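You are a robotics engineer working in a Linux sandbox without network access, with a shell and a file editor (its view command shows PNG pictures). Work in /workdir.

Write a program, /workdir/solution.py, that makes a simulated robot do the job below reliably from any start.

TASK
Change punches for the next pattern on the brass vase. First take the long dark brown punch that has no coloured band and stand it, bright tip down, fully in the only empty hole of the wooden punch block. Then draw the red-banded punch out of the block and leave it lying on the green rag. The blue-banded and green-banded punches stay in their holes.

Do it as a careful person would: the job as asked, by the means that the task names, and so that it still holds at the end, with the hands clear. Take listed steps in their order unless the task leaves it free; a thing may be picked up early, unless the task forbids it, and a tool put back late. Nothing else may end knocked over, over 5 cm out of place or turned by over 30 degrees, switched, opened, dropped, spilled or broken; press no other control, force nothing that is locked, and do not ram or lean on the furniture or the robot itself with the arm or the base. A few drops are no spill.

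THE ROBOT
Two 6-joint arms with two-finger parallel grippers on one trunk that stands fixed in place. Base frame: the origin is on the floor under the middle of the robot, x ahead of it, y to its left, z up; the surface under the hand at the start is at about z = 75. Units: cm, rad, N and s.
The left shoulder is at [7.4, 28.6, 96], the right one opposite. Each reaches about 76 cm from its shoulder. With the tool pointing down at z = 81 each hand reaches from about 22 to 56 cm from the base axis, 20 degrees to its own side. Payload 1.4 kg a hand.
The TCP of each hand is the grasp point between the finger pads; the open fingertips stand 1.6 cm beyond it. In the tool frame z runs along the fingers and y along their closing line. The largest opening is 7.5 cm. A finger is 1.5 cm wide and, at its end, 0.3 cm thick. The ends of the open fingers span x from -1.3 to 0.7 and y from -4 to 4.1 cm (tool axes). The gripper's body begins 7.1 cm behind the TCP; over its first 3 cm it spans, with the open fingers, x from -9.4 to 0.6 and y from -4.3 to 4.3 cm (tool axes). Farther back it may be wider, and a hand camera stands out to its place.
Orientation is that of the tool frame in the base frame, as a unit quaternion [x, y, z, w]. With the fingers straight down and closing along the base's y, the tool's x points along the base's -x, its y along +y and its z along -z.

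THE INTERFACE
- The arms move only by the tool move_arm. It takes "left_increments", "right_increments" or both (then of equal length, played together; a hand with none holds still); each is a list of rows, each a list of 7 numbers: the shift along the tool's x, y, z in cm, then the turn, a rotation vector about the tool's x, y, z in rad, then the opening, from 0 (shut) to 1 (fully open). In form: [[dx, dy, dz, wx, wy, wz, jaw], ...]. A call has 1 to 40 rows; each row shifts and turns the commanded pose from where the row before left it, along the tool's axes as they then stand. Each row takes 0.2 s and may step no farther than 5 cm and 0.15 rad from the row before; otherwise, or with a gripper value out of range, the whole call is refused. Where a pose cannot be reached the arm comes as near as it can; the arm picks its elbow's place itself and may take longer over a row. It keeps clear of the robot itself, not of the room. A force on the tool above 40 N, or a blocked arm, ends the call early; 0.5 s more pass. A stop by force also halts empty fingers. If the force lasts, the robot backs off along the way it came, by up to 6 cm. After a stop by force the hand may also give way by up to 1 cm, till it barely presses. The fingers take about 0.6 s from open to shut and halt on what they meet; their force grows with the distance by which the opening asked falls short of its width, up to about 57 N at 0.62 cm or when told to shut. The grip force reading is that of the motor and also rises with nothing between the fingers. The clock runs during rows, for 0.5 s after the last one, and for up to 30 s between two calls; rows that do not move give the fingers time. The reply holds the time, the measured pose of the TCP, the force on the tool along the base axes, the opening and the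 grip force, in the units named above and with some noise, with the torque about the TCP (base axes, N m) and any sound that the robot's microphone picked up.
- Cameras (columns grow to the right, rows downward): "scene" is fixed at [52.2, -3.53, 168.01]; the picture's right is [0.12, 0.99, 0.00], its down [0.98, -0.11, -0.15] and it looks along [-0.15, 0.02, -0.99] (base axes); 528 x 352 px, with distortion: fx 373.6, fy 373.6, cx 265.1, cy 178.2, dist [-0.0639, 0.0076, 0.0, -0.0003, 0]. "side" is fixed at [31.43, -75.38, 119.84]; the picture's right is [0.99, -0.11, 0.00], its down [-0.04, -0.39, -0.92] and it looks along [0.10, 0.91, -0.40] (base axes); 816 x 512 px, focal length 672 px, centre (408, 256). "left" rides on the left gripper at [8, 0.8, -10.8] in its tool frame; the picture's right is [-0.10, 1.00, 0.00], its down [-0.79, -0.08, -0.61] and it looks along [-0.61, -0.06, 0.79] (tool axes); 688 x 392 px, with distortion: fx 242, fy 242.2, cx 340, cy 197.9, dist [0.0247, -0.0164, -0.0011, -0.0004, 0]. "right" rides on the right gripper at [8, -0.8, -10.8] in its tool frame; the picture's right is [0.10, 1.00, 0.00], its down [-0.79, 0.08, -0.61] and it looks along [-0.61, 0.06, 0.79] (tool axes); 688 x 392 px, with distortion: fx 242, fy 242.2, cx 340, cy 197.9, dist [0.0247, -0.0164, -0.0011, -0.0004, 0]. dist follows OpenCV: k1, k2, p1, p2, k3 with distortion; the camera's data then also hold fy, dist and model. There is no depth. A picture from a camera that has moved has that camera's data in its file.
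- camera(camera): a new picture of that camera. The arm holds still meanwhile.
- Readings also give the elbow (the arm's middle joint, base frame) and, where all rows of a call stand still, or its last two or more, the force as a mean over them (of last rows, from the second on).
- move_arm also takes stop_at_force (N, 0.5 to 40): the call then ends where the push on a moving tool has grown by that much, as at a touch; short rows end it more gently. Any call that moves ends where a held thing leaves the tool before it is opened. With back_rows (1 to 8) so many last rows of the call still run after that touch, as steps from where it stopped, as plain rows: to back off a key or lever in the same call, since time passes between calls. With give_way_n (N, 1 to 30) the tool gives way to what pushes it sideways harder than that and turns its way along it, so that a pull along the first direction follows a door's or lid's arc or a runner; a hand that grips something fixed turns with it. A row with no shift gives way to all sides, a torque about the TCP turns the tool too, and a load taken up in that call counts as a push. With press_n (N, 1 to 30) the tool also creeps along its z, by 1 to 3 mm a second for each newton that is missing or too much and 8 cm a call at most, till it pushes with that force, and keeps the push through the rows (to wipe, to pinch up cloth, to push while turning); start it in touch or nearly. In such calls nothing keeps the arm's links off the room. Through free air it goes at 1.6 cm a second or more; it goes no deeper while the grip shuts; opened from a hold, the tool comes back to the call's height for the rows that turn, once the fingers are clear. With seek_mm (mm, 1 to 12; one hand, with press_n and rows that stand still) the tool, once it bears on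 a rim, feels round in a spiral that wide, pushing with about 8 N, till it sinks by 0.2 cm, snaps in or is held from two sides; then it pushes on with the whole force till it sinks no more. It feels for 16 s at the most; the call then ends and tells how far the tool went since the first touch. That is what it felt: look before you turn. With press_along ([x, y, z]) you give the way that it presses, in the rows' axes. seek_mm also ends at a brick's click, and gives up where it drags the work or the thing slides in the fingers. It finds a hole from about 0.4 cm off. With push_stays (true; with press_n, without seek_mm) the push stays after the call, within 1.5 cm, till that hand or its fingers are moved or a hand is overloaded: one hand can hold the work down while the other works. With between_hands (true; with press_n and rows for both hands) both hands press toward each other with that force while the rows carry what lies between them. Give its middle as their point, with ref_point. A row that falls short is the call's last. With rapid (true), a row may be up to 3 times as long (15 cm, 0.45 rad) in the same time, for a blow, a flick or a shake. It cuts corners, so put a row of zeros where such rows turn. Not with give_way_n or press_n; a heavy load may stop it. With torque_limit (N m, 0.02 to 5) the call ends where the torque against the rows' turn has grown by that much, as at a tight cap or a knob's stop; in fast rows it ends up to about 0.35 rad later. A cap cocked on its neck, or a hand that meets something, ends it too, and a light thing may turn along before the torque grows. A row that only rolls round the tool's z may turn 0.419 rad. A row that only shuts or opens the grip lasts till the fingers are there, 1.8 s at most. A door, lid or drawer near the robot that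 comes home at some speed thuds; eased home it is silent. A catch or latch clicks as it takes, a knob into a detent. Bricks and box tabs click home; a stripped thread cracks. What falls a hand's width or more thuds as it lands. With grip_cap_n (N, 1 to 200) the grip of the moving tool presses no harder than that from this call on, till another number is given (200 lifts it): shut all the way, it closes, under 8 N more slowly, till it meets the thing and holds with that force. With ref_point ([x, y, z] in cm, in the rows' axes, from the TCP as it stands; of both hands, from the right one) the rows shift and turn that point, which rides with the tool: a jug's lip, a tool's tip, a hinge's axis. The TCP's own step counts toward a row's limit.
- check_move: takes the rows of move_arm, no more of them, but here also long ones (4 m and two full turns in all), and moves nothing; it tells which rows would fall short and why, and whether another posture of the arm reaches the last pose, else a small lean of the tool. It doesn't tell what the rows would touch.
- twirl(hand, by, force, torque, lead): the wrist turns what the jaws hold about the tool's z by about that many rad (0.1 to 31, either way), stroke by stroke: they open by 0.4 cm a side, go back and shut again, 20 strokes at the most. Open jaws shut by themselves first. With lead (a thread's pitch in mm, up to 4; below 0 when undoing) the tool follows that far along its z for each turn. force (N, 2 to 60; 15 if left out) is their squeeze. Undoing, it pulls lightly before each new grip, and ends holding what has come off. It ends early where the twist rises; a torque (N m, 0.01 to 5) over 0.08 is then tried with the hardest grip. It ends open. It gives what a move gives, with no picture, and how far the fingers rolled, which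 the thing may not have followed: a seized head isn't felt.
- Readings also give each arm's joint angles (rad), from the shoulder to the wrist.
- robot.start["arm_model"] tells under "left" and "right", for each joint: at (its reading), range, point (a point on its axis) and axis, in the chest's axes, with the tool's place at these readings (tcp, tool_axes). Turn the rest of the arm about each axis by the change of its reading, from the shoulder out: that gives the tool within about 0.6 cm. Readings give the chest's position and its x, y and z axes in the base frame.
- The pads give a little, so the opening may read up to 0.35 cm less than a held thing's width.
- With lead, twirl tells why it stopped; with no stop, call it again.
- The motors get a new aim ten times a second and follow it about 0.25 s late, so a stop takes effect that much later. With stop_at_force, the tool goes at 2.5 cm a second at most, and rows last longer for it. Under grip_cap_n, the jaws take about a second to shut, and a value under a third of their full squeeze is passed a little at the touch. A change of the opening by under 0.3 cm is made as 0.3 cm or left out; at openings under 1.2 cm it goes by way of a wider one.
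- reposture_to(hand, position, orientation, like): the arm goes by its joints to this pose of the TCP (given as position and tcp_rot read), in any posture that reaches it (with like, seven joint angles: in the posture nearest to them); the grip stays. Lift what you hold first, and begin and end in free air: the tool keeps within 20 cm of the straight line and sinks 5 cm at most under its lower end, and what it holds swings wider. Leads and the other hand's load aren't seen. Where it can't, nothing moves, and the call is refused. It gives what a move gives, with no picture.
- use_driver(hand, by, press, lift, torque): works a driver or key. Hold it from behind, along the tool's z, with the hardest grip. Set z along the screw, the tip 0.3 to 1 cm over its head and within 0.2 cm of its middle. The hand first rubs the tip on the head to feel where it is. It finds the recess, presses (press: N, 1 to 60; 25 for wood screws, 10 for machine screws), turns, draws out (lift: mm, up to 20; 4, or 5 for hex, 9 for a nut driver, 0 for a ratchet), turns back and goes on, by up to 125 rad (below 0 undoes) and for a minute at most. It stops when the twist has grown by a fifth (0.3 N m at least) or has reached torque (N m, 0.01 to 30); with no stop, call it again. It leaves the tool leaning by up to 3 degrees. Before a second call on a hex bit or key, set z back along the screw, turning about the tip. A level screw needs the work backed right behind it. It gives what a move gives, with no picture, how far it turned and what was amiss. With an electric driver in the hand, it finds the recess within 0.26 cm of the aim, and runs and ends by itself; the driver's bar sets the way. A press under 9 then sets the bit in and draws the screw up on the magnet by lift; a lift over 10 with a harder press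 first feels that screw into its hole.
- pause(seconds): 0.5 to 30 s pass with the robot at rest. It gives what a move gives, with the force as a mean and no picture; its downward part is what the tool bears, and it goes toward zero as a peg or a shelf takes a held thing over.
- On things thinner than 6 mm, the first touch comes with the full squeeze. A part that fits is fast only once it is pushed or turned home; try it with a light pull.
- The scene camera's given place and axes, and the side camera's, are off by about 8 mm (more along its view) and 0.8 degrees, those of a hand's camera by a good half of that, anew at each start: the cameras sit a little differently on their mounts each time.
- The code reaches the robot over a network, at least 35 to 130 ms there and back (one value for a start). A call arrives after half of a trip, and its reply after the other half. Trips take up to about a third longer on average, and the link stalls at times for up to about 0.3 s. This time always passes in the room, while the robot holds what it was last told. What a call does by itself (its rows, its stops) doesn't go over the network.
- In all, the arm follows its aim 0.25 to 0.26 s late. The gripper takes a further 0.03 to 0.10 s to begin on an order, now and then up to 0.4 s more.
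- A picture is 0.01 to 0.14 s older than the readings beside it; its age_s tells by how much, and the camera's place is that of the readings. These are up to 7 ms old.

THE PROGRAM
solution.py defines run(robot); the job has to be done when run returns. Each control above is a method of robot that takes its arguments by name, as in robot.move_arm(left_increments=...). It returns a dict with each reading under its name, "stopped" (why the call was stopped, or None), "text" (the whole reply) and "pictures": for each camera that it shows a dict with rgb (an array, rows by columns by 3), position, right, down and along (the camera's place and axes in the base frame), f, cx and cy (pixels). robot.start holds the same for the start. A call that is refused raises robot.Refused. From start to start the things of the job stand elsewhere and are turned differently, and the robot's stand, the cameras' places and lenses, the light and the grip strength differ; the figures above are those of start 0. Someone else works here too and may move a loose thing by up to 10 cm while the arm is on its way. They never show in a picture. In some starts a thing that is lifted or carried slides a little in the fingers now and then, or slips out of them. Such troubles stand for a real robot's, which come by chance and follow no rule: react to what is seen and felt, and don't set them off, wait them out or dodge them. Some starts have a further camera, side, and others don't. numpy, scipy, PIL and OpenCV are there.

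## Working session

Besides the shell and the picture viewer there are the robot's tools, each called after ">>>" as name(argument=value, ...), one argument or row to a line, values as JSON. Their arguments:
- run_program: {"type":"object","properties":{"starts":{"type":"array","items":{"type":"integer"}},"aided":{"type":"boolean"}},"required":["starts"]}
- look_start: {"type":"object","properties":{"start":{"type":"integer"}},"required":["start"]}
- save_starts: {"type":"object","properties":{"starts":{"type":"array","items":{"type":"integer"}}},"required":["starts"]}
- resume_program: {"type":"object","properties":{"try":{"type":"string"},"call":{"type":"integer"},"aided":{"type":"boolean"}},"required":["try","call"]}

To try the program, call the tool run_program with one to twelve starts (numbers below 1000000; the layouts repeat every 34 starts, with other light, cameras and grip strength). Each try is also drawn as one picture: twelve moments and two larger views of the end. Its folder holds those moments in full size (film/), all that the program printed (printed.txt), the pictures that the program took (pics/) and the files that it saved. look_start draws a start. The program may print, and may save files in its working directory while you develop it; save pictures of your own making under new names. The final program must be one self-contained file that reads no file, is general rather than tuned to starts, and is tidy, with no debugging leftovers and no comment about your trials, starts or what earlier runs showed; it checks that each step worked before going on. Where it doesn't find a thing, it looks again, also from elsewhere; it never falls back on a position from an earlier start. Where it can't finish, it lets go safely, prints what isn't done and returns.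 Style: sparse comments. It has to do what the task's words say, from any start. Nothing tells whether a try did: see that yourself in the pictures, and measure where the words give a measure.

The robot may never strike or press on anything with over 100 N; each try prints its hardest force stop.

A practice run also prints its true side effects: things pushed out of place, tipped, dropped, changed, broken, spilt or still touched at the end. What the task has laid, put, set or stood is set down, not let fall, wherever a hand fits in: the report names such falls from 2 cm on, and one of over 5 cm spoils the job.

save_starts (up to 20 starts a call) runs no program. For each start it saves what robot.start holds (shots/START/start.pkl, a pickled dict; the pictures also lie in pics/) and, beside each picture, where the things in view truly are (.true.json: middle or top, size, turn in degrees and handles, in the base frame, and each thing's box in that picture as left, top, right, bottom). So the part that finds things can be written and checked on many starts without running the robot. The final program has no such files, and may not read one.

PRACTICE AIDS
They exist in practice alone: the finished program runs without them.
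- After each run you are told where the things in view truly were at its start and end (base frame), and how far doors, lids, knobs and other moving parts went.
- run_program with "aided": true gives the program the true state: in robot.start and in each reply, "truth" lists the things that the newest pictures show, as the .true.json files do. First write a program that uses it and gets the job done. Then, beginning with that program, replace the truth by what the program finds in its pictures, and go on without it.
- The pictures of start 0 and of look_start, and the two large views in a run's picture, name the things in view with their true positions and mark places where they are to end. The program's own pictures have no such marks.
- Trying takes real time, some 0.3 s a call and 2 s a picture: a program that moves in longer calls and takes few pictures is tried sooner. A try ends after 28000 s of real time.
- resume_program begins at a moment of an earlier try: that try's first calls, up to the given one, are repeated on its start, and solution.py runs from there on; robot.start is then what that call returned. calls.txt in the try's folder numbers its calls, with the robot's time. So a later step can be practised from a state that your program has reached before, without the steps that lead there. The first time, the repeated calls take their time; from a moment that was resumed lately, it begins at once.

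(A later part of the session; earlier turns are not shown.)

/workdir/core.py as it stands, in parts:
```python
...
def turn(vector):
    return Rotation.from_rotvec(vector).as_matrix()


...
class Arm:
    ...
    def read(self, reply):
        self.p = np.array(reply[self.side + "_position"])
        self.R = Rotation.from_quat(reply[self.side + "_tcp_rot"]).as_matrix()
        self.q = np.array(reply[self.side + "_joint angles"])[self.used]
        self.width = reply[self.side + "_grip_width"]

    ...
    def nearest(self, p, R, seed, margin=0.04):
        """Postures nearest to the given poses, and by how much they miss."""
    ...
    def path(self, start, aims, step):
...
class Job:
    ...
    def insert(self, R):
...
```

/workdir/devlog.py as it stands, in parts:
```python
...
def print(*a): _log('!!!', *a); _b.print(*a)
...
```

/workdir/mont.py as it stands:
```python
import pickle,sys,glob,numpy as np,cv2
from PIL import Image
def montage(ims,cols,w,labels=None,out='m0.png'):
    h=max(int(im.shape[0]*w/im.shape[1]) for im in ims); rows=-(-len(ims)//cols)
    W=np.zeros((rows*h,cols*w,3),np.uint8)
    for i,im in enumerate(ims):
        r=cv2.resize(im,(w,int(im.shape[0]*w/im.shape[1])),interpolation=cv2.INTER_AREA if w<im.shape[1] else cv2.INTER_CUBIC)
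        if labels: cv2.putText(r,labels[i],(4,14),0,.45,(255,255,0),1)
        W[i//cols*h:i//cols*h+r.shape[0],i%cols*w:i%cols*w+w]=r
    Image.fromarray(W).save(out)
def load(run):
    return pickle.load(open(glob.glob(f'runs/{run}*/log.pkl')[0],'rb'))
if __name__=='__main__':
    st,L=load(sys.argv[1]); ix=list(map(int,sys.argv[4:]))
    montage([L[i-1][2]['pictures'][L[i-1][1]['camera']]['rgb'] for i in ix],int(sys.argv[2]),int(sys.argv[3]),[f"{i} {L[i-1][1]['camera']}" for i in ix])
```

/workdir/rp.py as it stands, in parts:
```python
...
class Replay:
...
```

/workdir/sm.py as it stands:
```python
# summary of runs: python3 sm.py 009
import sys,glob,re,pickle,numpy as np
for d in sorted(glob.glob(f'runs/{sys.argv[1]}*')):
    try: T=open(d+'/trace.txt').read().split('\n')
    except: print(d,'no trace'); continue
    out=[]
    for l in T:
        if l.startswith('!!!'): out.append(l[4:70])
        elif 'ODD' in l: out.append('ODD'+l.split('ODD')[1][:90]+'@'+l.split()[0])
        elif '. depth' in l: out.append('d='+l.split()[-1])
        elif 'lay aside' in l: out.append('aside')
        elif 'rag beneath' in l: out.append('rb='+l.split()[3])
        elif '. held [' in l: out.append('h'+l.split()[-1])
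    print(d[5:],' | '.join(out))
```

>>> run_program(
  starts=[1,2,4,5,7,8,9,10,11,12,13,15],
  aided=true,
)

```text
start 1: the program ran to its end; ended at 141 s after 88 calls; force stops 0; side effects: none; picture: runs/009_start1/film.png
truly, at the start (base frame, cm): dark chasing punch middle [33.2, -13.0, 75.6], turned -27.0 degrees; fourth punch block hole top [40.0, 0.2, 76.2], turned -90.0 degrees; red-banded punch middle [39.6, 13.3, 81.9], turned 45.0 degrees; green rag middle [56.6, -15.9, 76.0], its own corners [[62.9, -8.8, 75.2], [65.2, -13.6, 75.9], [54.0, -28.7, 75.4], [59.6, -16.1, 77.3]], 52% lying open; blue-banded punch middle [40.0, 8.9, 81.9], turned 88.0 degrees; green-banded punch middle [40.0, 4.7, 81.9], turned 147.0 degrees; wooden punch block middle [40.0, 7.0, 77.7], turned -90.0 degrees; brown felt dauber middle [54.0, 15.0, 77.1], turned -90.0 degrees; wooden-handled scriber middle [44.6, 28.2, 75.6], turned -87.0 degrees; dark steel dish middle [66.2, -2.4, 76.1], turned -90.0 degrees
truly, at the end (base frame, cm): dark chasing punch middle [39.8, -0.4, 82.3], turned 74.0 degrees; fourth punch block hole top [40.0, 0.2, 76.2], turned -90.0 degrees; red-banded punch middle [56.9, -16.8, 75.8], turned 81.0 degrees; green rag middle [56.5, -15.7, 75.7], its own corners [[63.0, -8.5, 75.2], [65.0, -13.5, 75.1], [52.7, -28.4, 75.4], [58.5, -15.9, 77.1]], 53% lying open; plain brass bowl middle [40.0, 57.0, 78.0], turned -90.0 degrees; wooden-handled scriber middle [44.6, 28.2, 75.6], turned -87.0 degrees; blue-banded punch middle [39.9, 8.9, 81.9], turned 89.0 degrees; green-banded punch middle [40.0, 4.7, 81.9], turned 154.0 degrees; wooden punch block middle [40.0, 7.0, 77.7], turned -90.0 degrees
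The punches are changed.

start 2: the program ran to its end; ended at 142 s after 88 calls; force stops 0; side effects: none; picture: runs/009_start2/film.png
truly, at the start (base frame, cm): dark chasing punch middle [46.1, -12.8, 75.6], turned 78.0 degrees; fourth punch block hole top [45.0, 0.2, 76.2], turned -90.0 degrees; red-banded punch middle [44.6, 13.3, 81.9], turned 45.0 degrees; green rag middle [61.6, -15.9, 76.0], its own corners [[67.9, -8.8, 75.2], [70.2, -13.6, 75.9], [59.0, -28.7, 75.4], [64.6, -16.1, 77.3]], 52% lying open; blue-banded punch middle [45.0, 8.9, 81.9], turned 88.0 degrees; green-banded punch middle [45.0, 4.7, 81.9], turned 147.0 degrees; wooden punch block middle [45.0, 7.0, 77.7], turned -90.0 degrees; brown felt dauber middle [59.0, 15.0, 77.1], turned -90.0 degrees; wooden-handled scriber middle [49.6, 28.2, 75.6], turned -87.0 degrees
truly, at the end (base frame, cm): dark chasing punch middle [44.9, -0.4, 82.3], turned 78.0 degrees; fourth punch block hole top [45.0, 0.2, 76.2], turned -90.0 degrees; red-banded punch middle [61.1, -17.9, 75.8], turned 72.0 degrees; green rag middle [61.6, -15.6, 75.7], its own corners [[67.5, -7.5, 75.2], [70.9, -13.6, 75.1], [58.6, -28.7, 75.4], [63.9, -15.1, 76.6]], 58% lying open; plain brass bowl middle [45.0, 57.0, 78.0], turned -90.0 degrees; wooden-handled scriber middle [49.6, 28.2, 75.6], turned -87.0 degrees; blue-banded punch middle [44.9, 8.8, 81.9], turned 89.0 degrees
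The punches are changed.

start 4: the program ran to its end; ended at 146 s after 87 calls; force stops 0; side effects: none; picture: runs/009_start4/film.png
truly, at the start (base frame, cm): dark chasing punch middle [39.3, -0.9, 75.6], turned -42.0 degrees; fourth punch block hole top [50.0, 5.2, 76.2], turned -90.0 degrees; red-banded punch middle [49.6, 18.3, 81.9], turned 45.0 degrees; green rag middle [66.6, -10.9, 76.0], its own corners [[72.9, -3.8, 75.2], [75.2, -8.6, 75.9], [64.0, -23.7, 75.4], [69.6, -11.1, 77.3]], 52% lying open; blue-banded punch middle [50.0, 13.9, 81.9], turned 88.0 degrees; green-banded punch middle [50.0, 9.7, 81.9], turned 147.0 degrees; wooden punch block middle [50.0, 12.0, 77.7], turned -90.0 degrees; wooden-handled scriber middle [54.6, 33.2, 75.6], turned -87.0 degrees; brown felt dauber middle [64.0, 20.0, 77.1], turned -90.0 degrees
truly, at the end (base frame, cm): dark chasing punch middle [50.1, 4.8, 82.4], turned 78.0 degrees; fourth punch block hole top [50.0, 5.2, 76.2], turned -90.0 degrees; red-banded punch middle [66.9, -13.1, 75.8], turned 78.0 degrees; green rag middle [66.6, -10.7, 75.8], its own corners [[72.5, -2.8, 75.2], [75.4, -8.4, 75.1], [63.7, -23.7, 75.4], [68.8, -10.7, 76.6]], 55% lying open; plain brass bowl middle [50.0, 62.0, 78.0], turned -90.0 degrees; wooden-handled scriber middle [54.6, 33.2, 75.6], turned -87.0 degrees; blue-banded punch middle [50.0, 13.9, 81.9], turned 90.0 degrees; green-banded punch middle [50.0, 9.7, 81.9], turned 135.0 degrees
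The punches are changed.

start 5: the program ran to its end; ended at 235 s after 144 calls; force stops 0; side effects: none; picture: runs/009_start5/film.png
truly, at the start (base frame, cm): dark chasing punch middle [43.3, -11.5, 75.6], turned -113.0 degrees; fourth punch block hole top [45.0, 0.2, 76.2], turned -90.0 degrees; red-banded punch middle [44.6, 13.3, 81.9], turned 45.0 degrees; green rag middle [61.6, -15.9, 76.0], its own corners [[67.9, -8.8, 75.2], [70.2, -13.6, 75.9], [59.0, -28.7, 75.4], [64.6, -16.1, 77.3]], 52% lying open; blue-banded punch middle [45.0, 8.9, 81.9], turned 88.0 degrees; green-banded punch middle [45.0, 4.7, 81.9], turned 147.0 degrees; wooden punch block middle [45.0, 7.0, 77.7], turned -90.0 degrees; brown felt dauber middle [59.0, 15.0, 77.1], turned -90.0 degrees; wooden-handled scriber middle [49.6, 28.2, 75.6], turned -87.0 degrees
truly, at the end (base frame, cm): dark chasing punch middle [44.8, -0.4, 82.3], turned 77.0 degrees; fourth punch block hole top [45.0, 0.2, 76.2], turned -90.0 degrees; red-banded punch middle [61.2, -17.3, 75.8], turned 80.0 degrees; green rag middle [61.7, -15.8, 75.7], its own corners [[67.8, -8.4, 75.2], [70.2, -13.1, 75.1], [59.0, -28.7, 75.4], [63.6, -16.1, 77.1]], 55% lying open; plain brass bowl middle [45.0, 57.0, 78.0], turned -90.0 degrees; wooden-handled scriber middle [49.6, 28.2, 75.6], turned -87.0 degrees; blue-banded punch middle [44.9, 8.9, 81.9], turned 91.0 degrees; green-banded punch middle [45.0, 4.7, 81.9], turned 164.0 degrees
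The punches are changed.

start 7: the program ran to its end; ended at 150 s after 93 calls; force stops 0; side effects: none; picture: runs/009_start7/film.png
truly, at the start (base frame, cm): dark chasing punch middle [35.2, -18.2, 75.6], turned 78.0 degrees; fourth punch block hole top [40.0, -4.8, 76.2], turned -90.0 degrees; red-banded punch middle [39.6, 8.3, 81.9], turned 45.0 degrees; green rag middle [56.6, -20.9, 76.0], its own corners [[62.9, -13.8, 75.2], [65.2, -18.6, 75.9], [54.0, -33.7, 75.4], [59.6, -21.1, 77.3]], 52% lying open; blue-banded punch middle [40.0, 3.9, 81.9], turned 88.0 degrees; green-banded punch middle [40.0, -0.3, 81.9], turned 147.0 degrees; wooden punch block middle [40.0, 2.0, 77.7], turned -90.0 degrees; brown felt dauber middle [54.0, 10.0, 77.1], turned -90.0 degrees; wooden-handled scriber middle [44.6, 23.2, 75.6], turned -87.0 degrees
truly, at the end (base frame, cm): dark chasing punch middle [39.8, -5.4, 82.3], turned 75.0 degrees; fourth punch block hole top [40.0, -4.8, 76.2], turned -90.0 degrees; red-banded punch middle [56.5, -22.6, 75.8], turned 77.0 degrees; green rag middle [56.4, -20.6, 75.7], its own corners [[62.9, -13.4, 75.3], [65.0, -18.6, 75.1], [52.4, -33.2, 75.4], [58.5, -20.7, 77.1]], 54% lying open; plain brass bowl middle [40.0, 52.0, 78.0], turned -90.0 degrees; wooden-handled scriber middle [44.6, 23.2, 75.6], turned -87.0 degrees; blue-banded punch middle [39.9, 3.9, 81.9], turned 88.0 degrees
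The punches are changed.

start 8: the program ran to its end; ended at 184 s after 113 calls; force stops 0; side effects: none; picture: runs/009_start8/film.png
truly, at the start (base frame, cm): dark chasing punch middle [46.0, -25.5, 75.6], turned 102.0 degrees; fourth punch block hole top [45.0, 0.2, 76.2], turned -90.0 degrees; red-banded punch middle [44.6, 13.3, 81.9], turned 45.0 degrees; green rag middle [61.6, -15.9, 76.0], its own corners [[67.9, -8.8, 75.2], [70.2, -13.6, 75.9], [59.0, -28.7, 75.4], [64.6, -16.1, 77.3]], 52% lying open; blue-banded punch middle [45.0, 8.9, 81.9], turned 88.0 degrees; green-banded punch middle [45.0, 4.7, 81.9], turned 147.0 degrees; wooden punch block middle [45.0, 7.0, 77.7], turned -90.0 degrees; wooden-handled scriber middle [49.6, 28.2, 75.6], turned -87.0 degrees; brown felt dauber middle [59.0, 15.0, 77.1], turned -90.0 degrees
truly, at the end (base frame, cm): dark chasing punch middle [45.0, -0.4, 82.3], turned 79.0 degrees; fourth punch block hole top [45.0, 0.2, 76.2], turned -90.0 degrees; red-banded punch middle [62.3, -17.4, 75.8], turned 79.0 degrees; green rag middle [61.7, -15.7, 75.7], its own corners [[67.9, -8.6, 75.3], [70.1, -13.0, 75.1], [58.5, -28.6, 75.4], [64.1, -15.8, 76.5]], 53% lying open; plain brass bowl middle [45.0, 57.0, 78.0], turned -90.0 degrees; wooden-handled scriber middle [49.6, 28.2, 75.6], turned -87.0 degrees; blue-banded punch middle [45.0, 8.9, 81.9], turned 88.0 degrees; green-banded punch middle [45.0, 4.7, 81.9], turned 161.0 degrees; wooden punch block middle [45.0, 7.0, 77.7], turned -90.0 degrees
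Setback: there is no room to grasp the red punch.
Setback: there is no room to grasp the red punch.
The punches are changed.

start 9: the program ran to its end; ended at 239 s after 149 calls; force stops 0; side effects: none; picture: runs/009_start9/film.png
truly, at the start (base frame, cm): dark chasing punch middle [31.5, -4.7, 75.6], turned 179.0 degrees; fourth punch block hole top [40.0, 0.2, 76.2], turned -90.0 degrees; red-banded punch middle [39.6, 13.3, 81.9], turned 45.0 degrees; green rag middle [56.6, -15.9, 76.0], its own corners [[62.9, -8.8, 75.2], [65.2, -13.6, 75.9], [54.0, -28.7, 75.4], [59.6, -16.1, 77.3]], 52% lying open; blue-banded punch middle [40.0, 8.9, 81.9], turned 88.0 degrees; green-banded punch middle [40.0, 4.7, 81.9], turned 147.0 degrees; wooden punch block middle [40.0, 7.0, 77.7], turned -90.0 degrees; brown felt dauber middle [54.0, 15.0, 77.1], turned -90.0 degrees; wooden-handled scriber middle [44.6, 28.2, 75.6], turned -87.0 degrees; dark steel dish middle [66.2, -2.4, 76.1], turned -90.0 degrees
truly, at the end (base frame, cm): dark chasing punch middle [39.9, -0.4, 82.3], turned 77.0 degrees; fourth punch block hole top [40.0, 0.2, 76.2], turned -90.0 degrees; red-banded punch middle [55.6, -19.1, 75.7], turned 67.0 degrees; green rag middle [56.8, -15.9, 75.8], its own corners [[62.9, -8.6, 75.2], [65.2, -13.0, 75.9], [54.6, -28.8, 75.3], [58.7, -15.6, 76.9]], 53% lying open; plain brass bowl middle [40.0, 57.0, 78.0], turned -90.0 degrees; wooden-handled scriber middle [44.6, 28.2, 75.6], turned -87.0 degrees; blue-banded punch middle [39.9, 8.9, 81.9], turned 90.0 degrees; green-banded punch middle [40.0, 4.7, 81.9], turned 164.0 degrees; wooden punch block middle [39.9, 7.0, 77.7], turned -90.0 degrees; brown felt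 dauber middle [54.0, 15.0, 77.1], turned -90.0 degrees
The punches are changed.

start 10: the program ran to its end; ended at 140 s after 87 calls; force stops 0; side effects: none; picture: runs/009_start10/film.png
truly, at the start (base frame, cm): dark chasing punch middle [37.7, -22.8, 75.6], turned -57.0 degrees; fourth punch block hole top [45.0, 0.2, 76.2], turned -90.0 degrees; red-banded punch middle [44.6, 13.3, 81.9], turned 45.0 degrees; green rag middle [61.6, -15.9, 76.0], its own corners [[67.9, -8.8, 75.2], [70.2, -13.6, 75.9], [59.0, -28.7, 75.4], [64.6, -16.1, 77.3]], 52% lying open; blue-banded punch middle [45.0, 8.9, 81.9], turned 88.0 degrees; green-banded punch middle [45.0, 4.7, 81.9], turned 147.0 degrees; wooden punch block middle [45.0, 7.0, 77.7], turned -90.0 degrees; wooden-handled scriber middle [49.6, 28.2, 75.6], turned -87.0 degrees; brown felt dauber middle [59.0, 15.0, 77.1], turned -90.0 degrees
truly, at the end (base frame, cm): dark chasing punch middle [44.8, -0.4, 82.3], turned 74.0 degrees; fourth punch block hole top [45.0, 0.2, 76.2], turned -90.0 degrees; red-banded punch middle [61.8, -19.4, 75.7], turned 64.0 degrees; green rag middle [62.1, -15.8, 75.8], its own corners [[67.8, -8.1, 75.2], [70.3, -13.1, 77.0], [60.4, -28.7, 75.4], [65.1, -15.6, 75.3]], 53% lying open; plain brass bowl middle [45.0, 57.0, 78.0], turned -90.0 degrees; wooden-handled scriber middle [49.6, 28.2, 75.6], turned -87.0 degrees; blue-banded punch middle [44.9, 8.9, 81.9], turned 89.0 degrees
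The punches are changed.

start 11: the program ran to its end; ended at 184 s after 115 calls; force stops 0; side effects: none; picture: runs/009_start11/film.png
truly, at the start (base frame, cm): dark chasing punch middle [48.9, -22.4, 75.6], turned 147.0 degrees; fourth punch block hole top [45.0, -4.8, 76.2], turned -90.0 degrees; red-banded punch middle [44.6, 8.3, 81.9], turned 45.0 degrees; green rag middle [61.6, -20.9, 76.0], its own corners [[67.9, -13.8, 75.2], [70.2, -18.6, 75.9], [59.0, -33.7, 75.4], [64.6, -21.1, 77.3]], 52% lying open; blue-banded punch middle [45.0, 3.9, 81.9], turned 88.0 degrees; green-banded punch middle [45.0, -0.3, 81.9], turned 147.0 degrees; wooden punch block middle [45.0, 2.0, 77.7], turned -90.0 degrees; wooden-handled scriber middle [49.6, 23.2, 75.6], turned -87.0 degrees; brown felt dauber middle [59.0, 10.0, 77.1], turned -90.0 degrees
truly, at the end (base frame, cm): dark chasing punch middle [45.0, -5.4, 82.3], turned 79.0 degrees; fourth punch block hole top [45.0, -4.8, 76.2], turned -89.0 degrees; red-banded punch middle [62.2, -21.9, 75.8], turned 68.0 degrees; green rag middle [61.6, -20.6, 75.7], its own corners [[68.2, -13.7, 75.2], [70.3, -18.7, 75.1], [57.5, -33.2, 75.4], [64.3, -21.1, 76.4]], 54% lying open; plain brass bowl middle [45.0, 52.0, 78.0], turned -90.0 degrees; wooden-handled scriber middle [49.6, 23.2, 75.6], turned -87.0 degrees
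The punches are changed.

start 12: the program ran to its end; ended at 190 s after 115 calls; force stops 0; side effects: none; picture: runs/009_start12/film.png
truly, at the start (base frame, cm): dark chasing punch middle [44.0, -7.5, 75.6], turned 42.0 degrees; fourth punch block hole top [45.0, 5.2, 76.2], turned -90.0 degrees; red-banded punch middle [44.6, 18.3, 81.9], turned 45.0 degrees; green rag middle [61.6, -10.9, 76.0], its own corners [[67.9, -3.8, 75.2], [70.2, -8.6, 75.9], [59.0, -23.7, 75.4], [64.6, -11.1, 77.3]], 52% lying open; blue-banded punch middle [45.0, 13.9, 81.9], turned 88.0 degrees; green-banded punch middle [45.0, 9.7, 81.9], turned 147.0 degrees; wooden punch block middle [45.0, 12.0, 77.7], turned -90.0 degrees; brown felt dauber middle [59.0, 20.0, 77.1], turned -90.0 degrees; wooden-handled scriber middle [49.6, 33.2, 75.6], turned -87.0 degrees
truly, at the end (base frame, cm): dark chasing punch middle [45.0, 4.4, 82.3], turned 77.0 degrees; fourth punch block hole top [45.0, 5.0, 76.2], turned -90.0 degrees; red-banded punch middle [61.3, -11.0, 75.8], turned 82.0 degrees; green rag middle [61.6, -10.8, 75.7], its own corners [[67.9, -3.6, 75.2], [70.0, -8.4, 75.1], [58.5, -23.6, 75.4], [63.8, -11.2, 77.4]], 53% lying open; wooden-handled scriber middle [49.6, 33.2, 75.6], turned -87.0 degrees; plain brass bowl middle [45.0, 62.0, 78.0], turned -90.0 degrees; blue-banded punch middle [45.0, 13.7, 81.9], turned 89.0 degrees; green-banded punch middle [45.0, 9.6, 81.9], turned 157.0 degrees; wooden punch block middle [45.0, 11.8, 77.7], turned -90.0 degrees
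The punches are changed.

start 13: the program ran to its end; ended at 182 s after 118 calls; force stops 0; side effects: none; picture: runs/009_start13/film.png
truly, at the start (base frame, cm): dark chasing punch middle [50.4, -9.1, 75.6], turned -62.0 degrees; fourth punch block hole top [45.0, 0.2, 76.2], turned -90.0 degrees; red-banded punch middle [44.6, 13.3, 81.9], turned 45.0 degrees; green rag middle [61.6, -15.9, 76.0], its own corners [[67.9, -8.8, 75.2], [70.2, -13.6, 75.9], [59.0, -28.7, 75.4], [64.6, -16.1, 77.3]], 52% lying open; green-banded punch middle [45.0, 4.7, 81.9], turned 147.0 degrees; blue-banded punch middle [45.0, 8.9, 81.9], turned 88.0 degrees; wooden punch block middle [45.0, 7.0, 77.7], turned -90.0 degrees; brown felt dauber middle [59.0, 15.0, 77.1], turned -90.0 degrees; wooden-handled scriber middle [49.6, 28.2, 75.6], turned -87.0 degrees
truly, at the end (base frame, cm): dark chasing punch middle [44.8, -0.4, 82.3], turned 75.0 degrees; fourth punch block hole top [45.0, 0.2, 76.2], turned -90.0 degrees; red-banded punch middle [61.5, -16.3, 75.8], turned 80.0 degrees; green rag middle [61.6, -15.6, 75.7], its own corners [[67.7, -7.9, 75.2], [70.4, -13.3, 75.1], [58.6, -28.6, 75.4], [63.7, -16.1, 76.9]], 56% lying open; plain brass bowl middle [45.0, 57.0, 78.0], turned -90.0 degrees; wooden-handled scriber middle [49.6, 28.2, 75.6], turned -87.0 degrees; blue-banded punch middle [44.9, 8.8, 81.9], turned 89.0 degrees
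The punches are changed.

start 15: the program ran to its end; ended at 185 s after 120 calls; force stops 6, the hardest at 40 N; side effects: none; picture: runs/009_start15/film.png
truly, at the start (base frame, cm): dark chasing punch middle [50.4, -8.6, 75.6], turned 56.0 degrees; fourth punch block hole top [50.0, 5.2, 76.2], turned -90.0 degrees; red-banded punch middle [49.6, 18.3, 81.9], turned 45.0 degrees; green rag middle [66.6, -10.9, 76.0], its own corners [[72.9, -3.8, 75.2], [75.2, -8.6, 75.9], [64.0, -23.7, 75.4], [69.6, -11.1, 77.3]], 52% lying open; blue-banded punch middle [50.0, 13.9, 81.9], turned 88.0 degrees; green-banded punch middle [50.0, 9.7, 81.9], turned 147.0 degrees; wooden punch block middle [50.0, 12.0, 77.7], turned -90.0 degrees; wooden-handled scriber middle [54.6, 33.2, 75.6], turned -87.0 degrees; brown felt dauber middle [64.0, 20.0, 77.1], turned -90.0 degrees
truly, at the end (base frame, cm): dark chasing punch middle [49.6, 4.6, 82.3], turned 64.0 degrees; fourth punch block hole top [50.0, 5.2, 76.2], turned -90.0 degrees; red-banded punch middle [54.1, -11.9, 75.6], turned 109.0 degrees; green rag middle [66.7, -10.9, 76.0], its own corners [[72.9, -3.8, 75.2], [75.2, -8.6, 75.9], [63.9, -23.7, 75.4], [69.6, -11.1, 77.3]], 52% lying open; wooden-handled scriber middle [54.6, 33.2, 75.6], turned -87.0 degrees; plain brass bowl middle [50.0, 62.0, 78.0], turned -90.0 degrees; blue-banded punch middle [50.0, 13.9, 81.9], turned 89.0 degrees; green-banded punch middle [50.0, 9.7, 81.9], turned 137.0 degrees; wooden punch block middle [50.0, 12.0, 77.7], turned -90.0 degrees
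Setback: the right arm was stopped: stopped in row 28 (right hand): the force on the tool passed its limit at 40 N (the readings are from after the stop); the commanded pose is now the measured one.
Setback: the right arm was stopped: stopped in row 3 (right hand): the force on the tool passed its limit at 40 N (the readings are from after the stop); the commanded pose is now the measured one.
Setback: the right arm was stopped: stopped in row 4 (right hand): the force on the tool passed its limit at 40 N (the readings are from after the stop); the commanded pose is now the measured one.
Setback: the right arm was stopped: stopped in row 4 (right hand): the force on the tool passed its limit at 40 N (the readings are from after the stop); the commanded pose is now the measured one.
Setback: the right arm was stopped: stopped in row 3 (right hand): the force on the tool passed its limit at 40 N (the readings are from after the stop); the commanded pose is now the measured one.
Setback: the right arm was stopped: stopped in row 3 (right hand): the force on the tool passed its limit at 40 N (the readings are from after the stop); the commanded pose is now the measured one.
Not done: the red-banded punch does not lie on the rag.
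```

```bash
cd /workdir; python3 sm.py 009 | cut -c1-400; grep -v "route" runs/009_start15/trace.txt | sed -n '/to draw/,$p' | cut -c1-190 | head -60
```

```text
009_start1 h1.00 | h1.00 | d=4.33 | rb=1.00 | The punches are changed.
009_start10 h0.98 | h0.96 | d=4.18 | rb=1.00 | The punches are changed.
009_start11 aside | h1.00 | h0.96 | d=4.36 | rb=1.00 | The punches are changed.
009_start12 aside | h1.00 | h0.96 | d=4.19 | rb=0.72 | The punches are changed.
009_start13 aside | h0.98 | h0.94 | d=4.32 | rb=1.00 | The punches are changed.
009_start15 aside | h1.00 | h0.92 | d=4.36 | ODD stops so far: 1, the hardest at 40 N @#104 | Setback: the right arm was stopped: stopped in row 28 (right hand) | ODD stops so far: 2, the hardest at 40 N @#105 | Setback: the right arm was stopped: stopped in row 3 (right hand): | ODD stops so far: 3, the hardest at 40 N @#106 | Setback: the right arm was stopped: stopped in row 4 (right hand): | O
009_start2 h0.96 | h0.94 | d=4.25 | rb=1.00 | The punches are changed.
009_start4 h1.00 | h0.96 | d=4.33 | rb=1.00 | The punches are changed.
009_start5 aside | aside | h1.00 | h0.96 | d=4.27 | rb=1.00 | The punches are changed.
009_start7 h1.00 | h0.94 | d=4.26 | rb=1.00 | The punches are changed.
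009_start8 h0.98 | h0.90 | d=4.29 | rb=1.00 | Setback: there is no room to grasp the red punch. | Setback: there is no room to grasp the red punch. | The punches are changed.
009_start9 aside | aside | h1.00 | h0.98 | d=4.37 | rb=1.00 | The punches are changed.
      . to draw [49.33 19.46 85.22] [-2.91 -3.92 56.79] 0.92
      . draw ((-85), 16) 0.84
   #90 r travel<draw n=10 t=140.4 [42.97, 19.12, 87.9] F[-1.5, -2.7, 2.7] w=3.3
   #91 camera right draw dark[49.6, 4.6, 82.3] 65 104 red-[49.6, 18.3, 81.9] 45 95 wood[50.0, 12.0, 77.7] -90 0
      . upright 0.52 [-0.03 -0.04  0.6 ] [-0.05 -0.07  1.  ]
      . standing 0.00 [ 0.65 -6.38 56.64] 0.92 red
   #92 r nudge<servo<draw n=4 t=141.9 [46.41, 18.98, 85.99] F[-3.9, -5.7, 1.2] w=3.3
   #93 r nudge<servo<draw n=2 t=142.9 [46.32, 19.3, 86.47] F[2.6, 4.3, -1.3] w=3.3
   #94 camera right draw dark[49.6, 4.6, 82.3] 65 104 red-[49.6, 18.3, 81.9] 45 95 wood[50.0, 12.0, 77.7] -90 0
      . upright 0.47 [-0.04 -0.05  0.7 ] [-0.05 -0.07  1.  ]
      . standing -0.13 [ 1.01 -6.4  56.63] 0.88 red
   #95 r nudge<servo<draw n=4 t=144.5 [49.12, 19.13, 84.97] F[-4.5, -6.5, 2.4] w=3.3
   #96 r nudge<servo<draw n=1 t=145.3 [49.23, 19.73, 85.19] F[-4.7, -10.5, 2.7] w=3.3
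   #97 r set_opening<grip<draw n=1 t=146.2 [49.17, 19.72, 85.12] F[-3.1, -6.0, 2.0] w=1.08
   #98 r relax<grip<draw n=1 t=147.0 [49.26, 19.65, 85.19] F[-1.4, -3.3, 0.6] w=1.08
   #99 r nudge<lift<draw n=2 t=148.0 [49.29, 19.55, 85.32] F[0.9, 0.7, -3.8] w=1.08
   #100 r nudge<lift<draw n=3 t=149.2 [49.16, 19.44, 87.43] F[0.4, 0.3, -3.0] w=1.08
   #101 r nudge<lift<draw n=2 t=150.1 [49.25, 19.56, 89.22] F[-3.3, -7.5, -2.4] w=1.08
   #102 r nudge<lift<draw n=2 t=151.1 [49.41, 19.59, 90.66] F[4.2, 7.8, -3.7] w=1.08
   #103 r nudge<lift<draw n=2 t=152.1 [48.94, 19.86, 92.07] F[-0.8, -1.1, -3.9] w=1.08
      . lay on rag ((3.0, [66.0, -11.5, 76.5], 80), 12) 16.85
   #104 r travel<set_down<lay_on_rag n=32 t=158.8 [62.39, -8.03, 79.9] F[6.6, 1.4, -3.0] w=1.08 ODD stops so far: 1, the hardest at 40 N ODD stopped in row 28 (right hand): the force on the 
!!! Setback: the right arm was stopped: stopped in row 28 (right hand): the force on the tool passed its limit at 40 N (the readings are from after the stop); the commanded pose is now the m
      . lay on rag ((3.0, [66.0, -11.5, 76.5], 80), 12) 16.85
   #105 r travel<set_down<lay_on_rag n=5 t=160.6 [61.51, -10.26, 78.7] F[7.2, 1.0, -4.4] w=1.08 ODD stops so far: 2, the hardest at 40 N ODD stopped in row 3 (right hand): the force on the t
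!!! Setback: the right arm was stopped: stopped in row 3 (right hand): the force on the tool passed its limit at 40 N (the readings are from after the stop); the commanded pose is now the me
      . lay on rag ((3.0, [66.0, -11.5, 76.5], 80), 12) 16.85
   #106 r travel<set_down<lay_on_rag n=4 t=162.3 [61.6, -12.36, 78.29] F[0.8, -0.7, -3.2] w=1.08 ODD stops so far: 3, the hardest at 40 N ODD stopped in row 4 (right hand): the force on the 
!!! Setback: the right arm was stopped: stopped in row 4 (right hand): the force on the tool passed its limit at 40 N (the readings are from after the stop); the commanded pose is now the me
      . lay on rag ((3.0, [66.0, -11.5, 76.5], 80), 12) 16.85
   #107 r travel<set_down<lay_on_rag n=4 t=164.0 [62.43, -13.42, 80.54] F[-1.1, -0.3, -2.2] w=1.08 ODD stops so far: 4, the hardest at 40 N ODD stopped in row 4 (right hand): the force on th
!!! Setback: the right arm was stopped: stopped in row 4 (right hand): the force on the tool passed its limit at 40 N (the readings are from after the stop); the commanded pose is now the me
      . lay on rag ((3.0, [66.0, -11.5, 76.5], 80), 12) 16.85
   #108 r travel<set_down<lay_on_rag n=3 t=165.7 [62.9, -14.22, 79.98] F[11.2, 1.8, -1.6] w=1.08 ODD stops so far: 5, the hardest at 40 N ODD stopped in row 3 (right hand): the force on the 
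!!! Setback: the right arm was stopped: stopped in row 3 (right hand): the force on the tool passed its limit at 40 N (the readings are from after the stop); the commanded pose is now the me
      . lay on rag ((3.0, [66.0, -11.5, 76.5], 80), 12) 16.85
   #109 r travel<set_down<lay_on_rag n=3 t=167.6 [62.84, -14.81, 80.3] F[-4.2, -1.1, -2.9] w=1.08 ODD stops so far: 6, the hardest at 40 N ODD stopped in row 3 (right hand): the force on the
!!! Setback: the right arm was stopped: stopped in row 3 (right hand): the force on the tool passed its limit at 40 N (the readings are from after the stop); the commanded pose is now the me
      . lay aside [ 52.91 -10.72  75.6 ] 105.00 6.23
   #110 r travel<set_down<lay_aside<let_go n=6 t=169.8 [54.75, -14.12, 83.49] F[12.6, 0.3, -0.6] w=1.08 ODD stops so far: 6, the hardest at 40 N
   #111 r nudge<servo<set_down<lay_aside n=6 t=171.6 [54.1, -13.69, 79.17] F[-3.8, -0.6, 1.0] w=1.08 ODD stops so far: 6, the hardest at 40 N
   #112 r nudge<sink<set_down<lay_aside n=2 t=172.5 [53.81, -13.98, 78.37] F[6.9, 1.1, 0.2] w=1.08 ODD stops so far: 6, the hardest at 40 N
   #113 r nudge<sink<set_down<lay_aside n=2 t=173.6 [53.6, -13.65, 77.83] F[-8.6, -1.4, 1.0] w=1.08 ODD stops so far: 6, the hardest at 40 N
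   #114 r nudge<sink<set_down<lay_aside n=2 t=174.5 [53.77, -13.81, 77.27] F[-1.9, 0.2, 0.6] w=1.08 ODD stops so far: 6, the hardest at 40 N
   #115 r nudge<sink<set_down<lay_aside n=2 t=175.5 [53.8, -13.82, 77.14] F[-6.0, -0.1, 1.3] w=1.08 ODD stops so far: 6, the hardest at 40 N
   #116 r nudge<sink<set_down<lay_aside n=2 t=176.5 [53.87, -13.8, 77.12] F[-0.1, -0.2, 3.4] w=1.08 ODD stops so far: 6, the hardest at 40 N
   #117 r relax<sink<set_down<lay_aside n=2 t=177.5 [54.76, -13.65, 77.85] F[-5.8, -2.3, -1.6] w=1.08 ODD stops so far: 6, the hardest at 40 N
   #118 r set_opening<release<set_down<lay_aside n=1 t=178.4 [55.06, -13.53, 77.99] F[8.9, 0.2, -2.1] w=2.88 ODD stops so far: 6, the hardest at 40 N
   #119 r nudge<release<set_down<lay_aside n=7 t=180.4 [54.75, -15.49, 83.25] F[4.5, 1.0, -1.7] w=2.88 ODD stops so far: 6, the hardest at 40 N
   #120 r travel<park<works n=18 t=184.6 [26.32, -45.07, 99.53] F[4.2, -1.7, 3.3] w=2.88 ODD stops so far: 6, the hardest at 40 N
!!! Not done: the red-banded punch does not lie on the rag.
```

View /workdir/runs/009_start15/film.png

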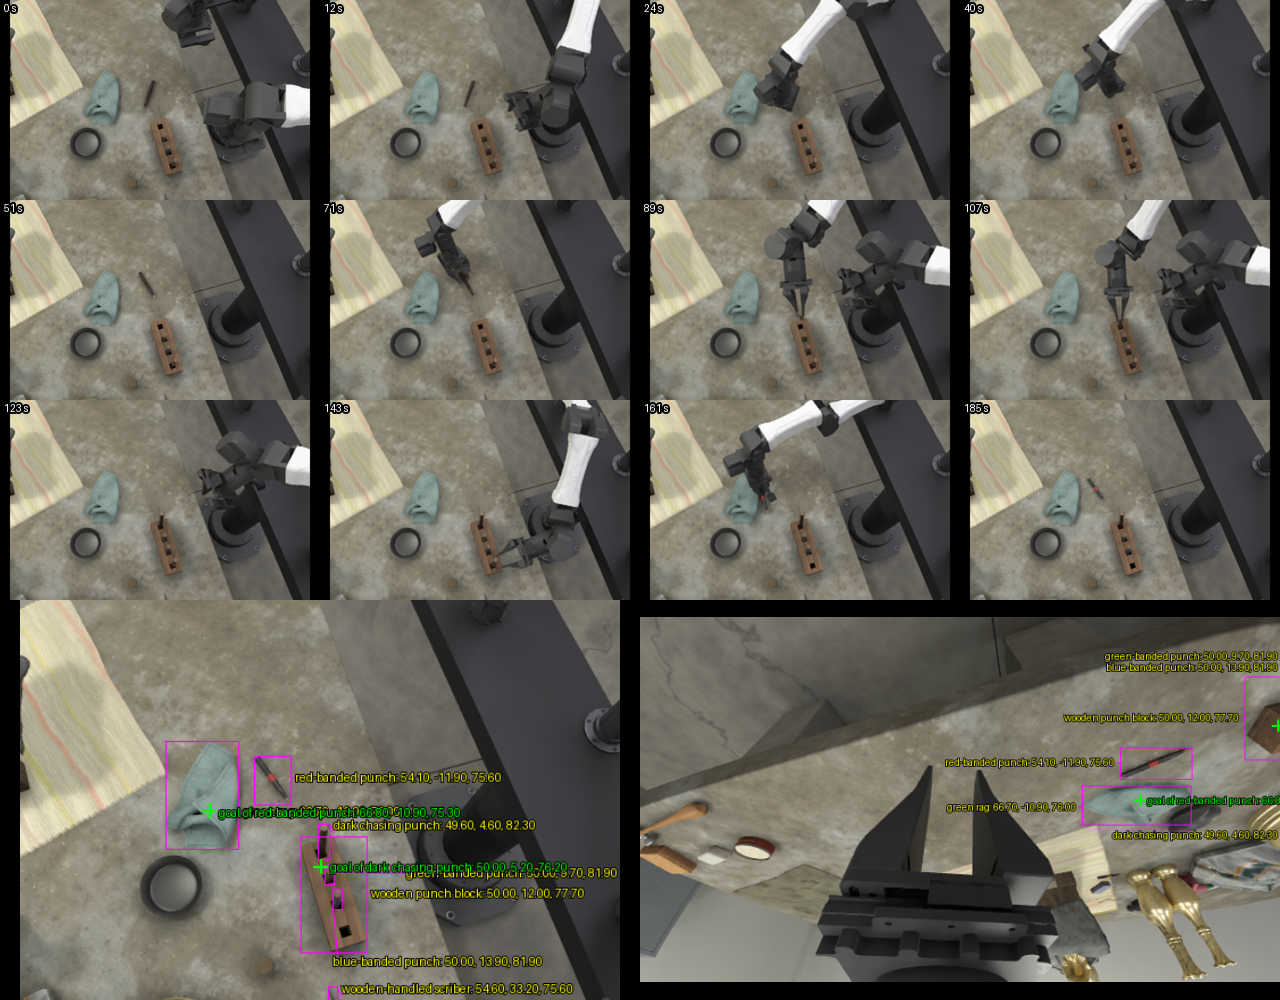

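```bash
cd /workdir && cat > t4.py <<'E'
from rp import *
import sys
r=Replay(sys.argv[1]); a=r.J.right
print('range',a.low,a.high)
for i in map(int,sys.argv[2:]):
    a.read(r.L[i-2][2]); p,R=a.p.copy(),a.R.copy(); q=a.q.copy(); print('#',i,'from',p,q)
    rows=r.L[i-1][1]['right_increments']
    for k,row in enumerate(rows):
        p=p+R@row[:3]; R=R@turn(row[3:6]); q,m=a.nearest(p,R,q)
        if k%3==0 or k>len(rows)-7: print(k+1,p,q,round(float(m),2))
    a.read(r.L[i-1][2]); print('end',a.p,a.q, r.L[i-1][2]['right_elbow'])
print(r.L[i-1][2]['text'][:900])
E
python3 t4.py 009_start15 104 105; python3 - <<'E'
import sys; sys.path.insert(0,'/workdir')
import os; os.chdir('/workdir')
from rp import *
for run in ['008_start14','008_start6','009_start4','009_start2','009_start1','009_start12']:
    r=Replay(run)
    for i,c in enumerate(r.L):
        if c[0]=='move_arm' and 'lay_on_rag' in c[3] and ('travel' in c[3] or 'relax' in c[3]): print(run,i+1,c[2]['right_position'],c[2]['right_joint angles'],c[2]['right_force'])
E
```

```text
range [-2.58 -1.54  0.03 -1.54  0.03 -2.06] [3.02 2.06 3.05 1.54 3.11 2.06]
# 104 from [48.94 19.86 92.07] [1.04 1.05 0.95 0.04 2.47 0.38]
1 [49.13 20.07 93.8 ] [1.04 1.05 0.87 0.13 2.47 0.38] 0.0
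4 [49.2  19.84 99.04] [1.04 1.07 0.6  0.41 2.46 0.38] 0.01
7 [52.94 17.33 96.21] [0.94 1.12 0.55 0.49 2.34 0.53] 0.0
10 [56.14 14.31 93.48] [0.84 1.16 0.5  0.59 2.22 0.69] 0.0
13 [58.79 10.88 90.95] [0.74 1.21 0.44 0.68 2.1  0.84] 0.0
16 [60.9   7.15 88.7 ] [0.64 1.27 0.35 0.79 1.98 1.  ] 0.01
19 [62.52  3.19 86.78] [0.54 1.35 0.24 0.92 1.85 1.16] 0.05
22 [63.71 -0.91 85.21] [0.44 1.36 0.24 0.98 1.73 1.32] 0.14
25 [64.54 -5.12 84.  ] [0.34 1.41 0.18 1.08 1.61 1.48] 0.24
27 [64.92 -7.96 83.39] [0.28 1.43 0.16 1.14 1.53 1.58] 0.32
28 [65.07 -9.4  83.14] [0.25 1.44 0.15 1.16 1.49 1.64] 0.35
29 [ 65.18 -10.84  82.92] [0.21 1.45 0.15 1.19 1.45 1.69] 0.38
30 [ 65.27 -12.29  82.73] [0.18 1.46 0.14 1.21 1.41 1.74] 0.41
31 [ 65.34 -13.75  82.57] [0.15 1.46 0.14 1.24 1.37 1.8 ] 0.44
32 [ 65.38 -15.21  82.44] [0.11 1.47 0.13 1.26 1.33 1.85] 0.46
end [62.39 -8.03 79.9 ] [0.29 1.35 0.43 1.05 1.54 1.57] [32.6, -22.1, 101.8]
# 105 from [62.39 -8.03 79.9 ] [0.29 1.35 0.43 1.05 1.54 1.57]
1 [63.07 -9.26 80.6 ] [0.25 1.36 0.4  1.08 1.49 1.63] 0.01
2 [ 63.72 -10.54  81.33] [0.22 1.37 0.36 1.11 1.44 1.69] 0.0
3 [ 64.32 -11.87  82.09] [0.18 1.38 0.33 1.13 1.4  1.75] 0.01
4 [ 64.87 -13.26  82.86] [0.15 1.38 0.3  1.16 1.35 1.81] 0.01
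5 [ 65.37 -14.7   83.66] [0.11 1.38 0.29 1.17 1.3  1.87] 0.01
end [ 61.51 -10.26  78.7 ] [0.24 1.36 0.44 1.11 1.47 1.67] [33.09, -23.39, 101.41]
t: 160.6
left_position: [26.09, 42.01, 99.76]
left_tcp_rot: [-0.171, 0.982, 0.018, 0.082]
left_force: [-0.3, -0.2, -0.4]
left_ft_torque: [-0.01, 0.0, -0.04]
left_grip_width: 5.49
left_grasp_force: 0.0
left_joint angles: [-0.524, -0.131, 0.0, 1.862, 1.244, 1.546, -0.176]
left_elbow: [4.7, 29.31, 122.18]
right_position: [61.51, -10.26, 78.7]
right_tcp_rot: [0.646, 0.754, 0.12, 0.021]
right_force: [7.2, 1.0, -4.4]
right_ft_torque: [0.08, 0.09, -0.05]
right_grip_width: 1.08
right_grasp_force: 53.5
right_joint angles: [0.237, 1.365, 0.0, 0.442, 1.115, 1.466, 1.667]
right_elbow: [33.09, -23.39, 101.41]
right joints allow a turn about the tool's z of: [0.349, 0.0]
chest position: [0.0, 0.01, 95.99]
chest axes: [[1.0, -0.0001, 0.0], [0.0001, 1.0, 0.0], [0.0, 0.0, 1.0]]
stops so far: 2, the hardest at 40 N
stopped in row 3 (right hand): the force on the tool passed its limit at 40 N (the readings
008_start14 77 [64.6, -14.98, 83.98] [0.113, 1.25, 0.0, 0.532, 1.068, 1.318, 1.854] [-6.9, -0.2, -0.9]
008_start14 87 [65.01, -14.77, 77.29] [0.11, 1.314, 0.0, 0.686, 0.829, 1.286, 1.857] [1.1, 0.5, -1.3]
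008_start6 97 [65.37, -20.81, 83.62] [0.005, 1.358, 0.0, 0.328, 1.189, 1.278, 1.754] [-4.8, 0.6, 0.9]
008_start6 99 [26.26, -44.97, 99.71] [-0.621, -0.065, 0.0, 1.803, 1.239, 1.522, -0.269] [2.6, -0.9, 2.0]
008_start6 101 [65.34, -21.06, 83.61] [0.0, 1.34, 0.0, 0.363, 1.171, 1.281, 1.749] [-5.7, -0.5, 0.4]
008_start6 109 [66.14, -20.57, 77.6] [0.002, 1.429, 0.0, 0.435, 0.997, 1.251, 1.751] [-10.8, 0.6, 2.0]
009_start4 69 [65.49, -14.86, 83.64] [0.108, 1.353, 0.0, 0.353, 1.129, 1.29, 1.852] [-5.2, -0.7, 0.9]
009_start4 80 [66.18, -14.63, 76.78] [0.105, 1.485, 0.0, 0.361, 0.983, 1.269, 1.854] [-8.6, -1.0, 1.6]
009_start2 71 [60.24, -21.75, 83.85] [-0.016, 1.061, 0.0, 0.885, 1.077, 1.255, 1.915] [8.2, -0.7, -0.4]
009_start2 81 [60.66, -21.57, 76.82] [-0.017, 1.171, 0.0, 0.969, 0.871, 1.232, 1.913] [6.0, 0.3, -1.9]
009_start1 99 [60.68, -20.12, 83.5] [0.009, 1.316, 0.0, 0.394, 1.37, 1.244, 1.756] [-4.2, 0.2, -0.6]
009_start1 111 [61.25, -19.94, 77.42] [0.002, 1.344, 0.0, 0.597, 1.121, 1.206, 1.759] [-8.1, 1.0, 0.3]
009_start12 101 [60.71, -11.97, 84.45] [0.159, 1.292, 0.0, 0.412, 1.302, 1.253, 1.911] [-9.7, -0.2, 0.5]
009_start12 108 [60.99, -12.12, 78.43] [0.154, 1.309, 0.0, 0.623, 1.072, 1.241, 1.92] [-1.8, -0.5, -0.2]
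```

```bash
cd /workdir && sed -i "s#glob.glob(f'runs/{run}\*/log.pkl')\[0\]#f'runs/{run}/log.pkl'#" mont.py; grep  "to draw\|\. draw\|right sees\|hole \[\|!!!" runs/009_start8/trace.txt | sed -n '8,40p' | cut -c1-150; for s in 5 9; do echo == $s; grep "located\|grasp \|aside \|insertion\|camera scene" runs/009_start$s/trace.txt | cut -c1-150 | head -20; done; grep -h "\. draw" runs/009*/trace.txt
```

```text
      . hole [1.67 1.26] dark
      . hole [1.58 0.53] green
      . hole [1.62 0.92] blue
      . hole [1.27 0.77] red
      . right sees block [45.52  6.45 80.5 ] 91.50 raw [45.55  6.55 80.57] tilt [-0.37  1.57]
      . right sees block [45.3   6.78 80.5 ] 91.00 raw [45.53  6.69 81.05] tilt [-0.21  2.01]
      . to draw [44.76 12.92 85.2 ] [-4.1  -4.76 56.65] 0.85
      . draw ((-85), 16) 0.81
      . hole [1.7  1.23] dark
      . hole [1.65 0.56] green
      . hole [1.53 0.8 ] blue
      . hole [1.63 0.01] empty
      . right sees block [45.39  6.57 80.5 ] 91.60 raw [45.43  6.66 80.5 ] tilt [-0.44  1.65]
!!! Setback: there is no room to grasp the red punch.
      . hole [1.69 1.21] dark
      . hole [1.59 0.58] green
      . hole [1.5  0.89] blue
      . hole [1.52 0.03] empty
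      . right sees block [45.52  6.5  80.5 ] 91.70 raw [45.51  6.62 80.57] tilt [-0.21  1.57]
!!! Setback: there is no room to grasp the red punch.
      . hole [1.75 1.29] dark
      . hole [1.55 0.53] green
      . hole [1.48 0.86] blue
      . hole [1.54 0.01] empty
      . right sees block [45.49  6.47 80.5 ] 91.80 raw [45.52  6.57 80.45] tilt [-0.41  1.72]
!!! The punches are changed.
== 5
   #3 camera scene take_overview<locate_block<survey dark[43.3, -11.5, 75.6] -113 0 red-[44.6, 13.3, 81.9] 45 95
      . located [ 43.38 -10.99  75.6 ] -113.25
      . grasp Grasp(flip=180, lean=-24, along=7, opening=3.8) 3.34
      . grasp Grasp(flip=0, lean=-24, along=7, opening=3.8) 3.08
      . insertion -100 -inf
      . lay aside [ 41.97 -13.73  75.6 ] 105.00 5.92
   #20 r travel<set_down<lay_aside n=7 t=32.6 [41.81, -14.94, 82.71] F[-4.1, -0.7, -2.7] w=1.15
   #21 r nudge<servo<set_down<lay_aside n=5 t=34.2 [42.43, -14.59, 79.82] F[2.3, 0.7, 0.3] w=1.15
   #22 r nudge<sink<set_down<lay_aside n=2 t=35.3 [42.14, -14.82, 79.17] F[2.3, 1.3, 0.8] w=1.15
   #23 r nudge<sink<set_down<lay_aside n=2 t=36.3 [42.25, -14.75, 78.5] F[-0.1, 0.8, 0.7] w=1.15
   #24 r nudge<sink<set_down<lay_aside n=2 t=37.4 [42.06, -14.82, 77.79] F[-4.0, -0.1, 2.3] w=1.15
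   #25 r nudge<sink<set_down<lay_aside n=2 t=38.4 [42.38, -14.72, 77.29] F[-0.5, -0.5, 1.2] w=1.15
   #26 r nudge<sink<set_down<lay_aside n=2 t=39.4 [42.44, -14.72, 76.93] F[4.1, 2.6, 1.1] w=1.15
   #27 r nudge<sink<set_down<lay_aside n=2 t=40.5 [42.4, -14.71, 76.9] F[-0.1, -0.1, 5.3] w=1.15
   #28 r nudge<sink<set_down<lay_aside n=2 t=41.5 [42.42, -14.7, 76.8] F[0.6, 1.1, 7.3] w=1.15
   #29 r relax<sink<set_down<lay_aside n=1 t=42.4 [42.41, -14.66, 76.87] F[2.1, 1.2, 0.6] w=1.15
   #30 r set_opening<release<set_down<lay_aside n=1 t=43.6 [41.9, -14.8, 76.89] F[0.4, -1.1, 1.8] w=2.92
   #31 r nudge<release<set_down<lay_aside n=7 t=45.6 [42.78, -17.27, 81.49] F[1.5, 1.4, -2.1] w=2.95
   #33 camera scene take_overview<locate_block<survey dark[42.7, -15.6, 75.6] -75 0 red-[44.6, 13.3, 81.9] 45 95
      . located [ 42.67 -15.    75.6 ] -74.94
== 9
   #3 camera scene take_overview<locate_block<survey dark[31.5, -4.7, 75.6] 179 0 red-[39.6, 13.3, 81.9] 45 95 wood[40.0, 7.0, 77.7] -90 0
      . located [31.24 -3.9  75.6 ] 178.90
      . grasp Grasp(flip=180, lean=-24, along=5.5, opening=3.8) 2.52
      . grasp Grasp(flip=0, lean=-24, along=8.5, opening=3.8) 2.08
      . insertion -100 -inf
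      . lay aside [ 33.64 -10.31  75.6 ] 105.00 4.89
   #21 r travel<set_down<lay_aside n=25 t=36.0 [34.51, -12.76, 83.62] F[0.0, 1.7, -0.2] w=1.14
   #22 r nudge<servo<set_down<lay_aside n=5 t=37.7 [33.68, -13.01, 78.85] F[1.9, 1.1, 1.0] w=1.14
   #23 r nudge<servo<set_down<lay_aside n=2 t=38.7 [34.22, -12.81, 79.47] F[-1.2, -0.3, -2.9] w=1.14
   #24 r nudge<sink<set_down<lay_aside n=3 t=39.9 [34.44, -12.49, 79.07] F[-0.7, -1.7, 1.8] w=1.14
   #25 r nudge<sink<set_down<lay_aside n=2 t=40.9 [34.23, -12.85, 78.36] F[1.4, 1.3, -0.5] w=1.14
   #26 r nudge<sink<set_down<lay_aside n=2 t=41.9 [34.27, -12.62, 77.83] F[-0.4, -1.4, 2.3] w=1.14
   #27 r nudge<sink<set_down<lay_aside n=2 t=42.9 [34.22, -12.82, 77.11] F[-0.6, 0.8, 1.1] w=1.14
   #28 r nudge<sink<set_down<lay_aside n=2 t=44.0 [34.23, -12.67, 76.97] F[1.1, 0.3, 3.9] w=1.14
   #29 r nudge<sink<set_down<lay_aside n=2 t=45.1 [34.26, -12.75, 76.9] F[-0.1, -0.9, 9.3] w=1.14
   #30 r relax<sink<set_down<lay_aside n=1 t=45.9 [34.25, -12.71, 77.0] F[-0.3, -0.5, 0.1] w=1.14
   #31 r set_opening<release<set_down<lay_aside n=1 t=46.9 [33.65, -12.85, 77.05] F[1.2, 0.3, 1.7] w=2.93
   #32 r nudge<release<set_down<lay_aside n=7 t=48.9 [34.67, -15.15, 81.83] F[-0.3, 1.6, -2.7] w=2.95
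   #34 camera scene take_overview<locate_block<survey dark[34.1, -13.7, 75.6] -79 0 red-[39.6, 13.3, 81.9] 45 95 wood[40.0, 7.0, 77.7] -90 0
      . located [ 33.43 -13.04  75.6 ] -79.23
      . draw ((-85), 16) 0.83
      . draw ((-85), 16) 0.83
      . draw ((-85), 16) 0.78
      . draw ((-85), 16) 0.84
      . draw ((-85), 16) 0.80
      . draw ((-85), 16) 0.84
      . draw ((-85), 16) 0.81
      . draw ((-85), 16) 0.85
      . draw ((-85), 16) 0.81
      . draw ((-85), 16) 0.84
      . draw ((-85), 16) 0.81
      . draw ((-85), 16) 0.82
```

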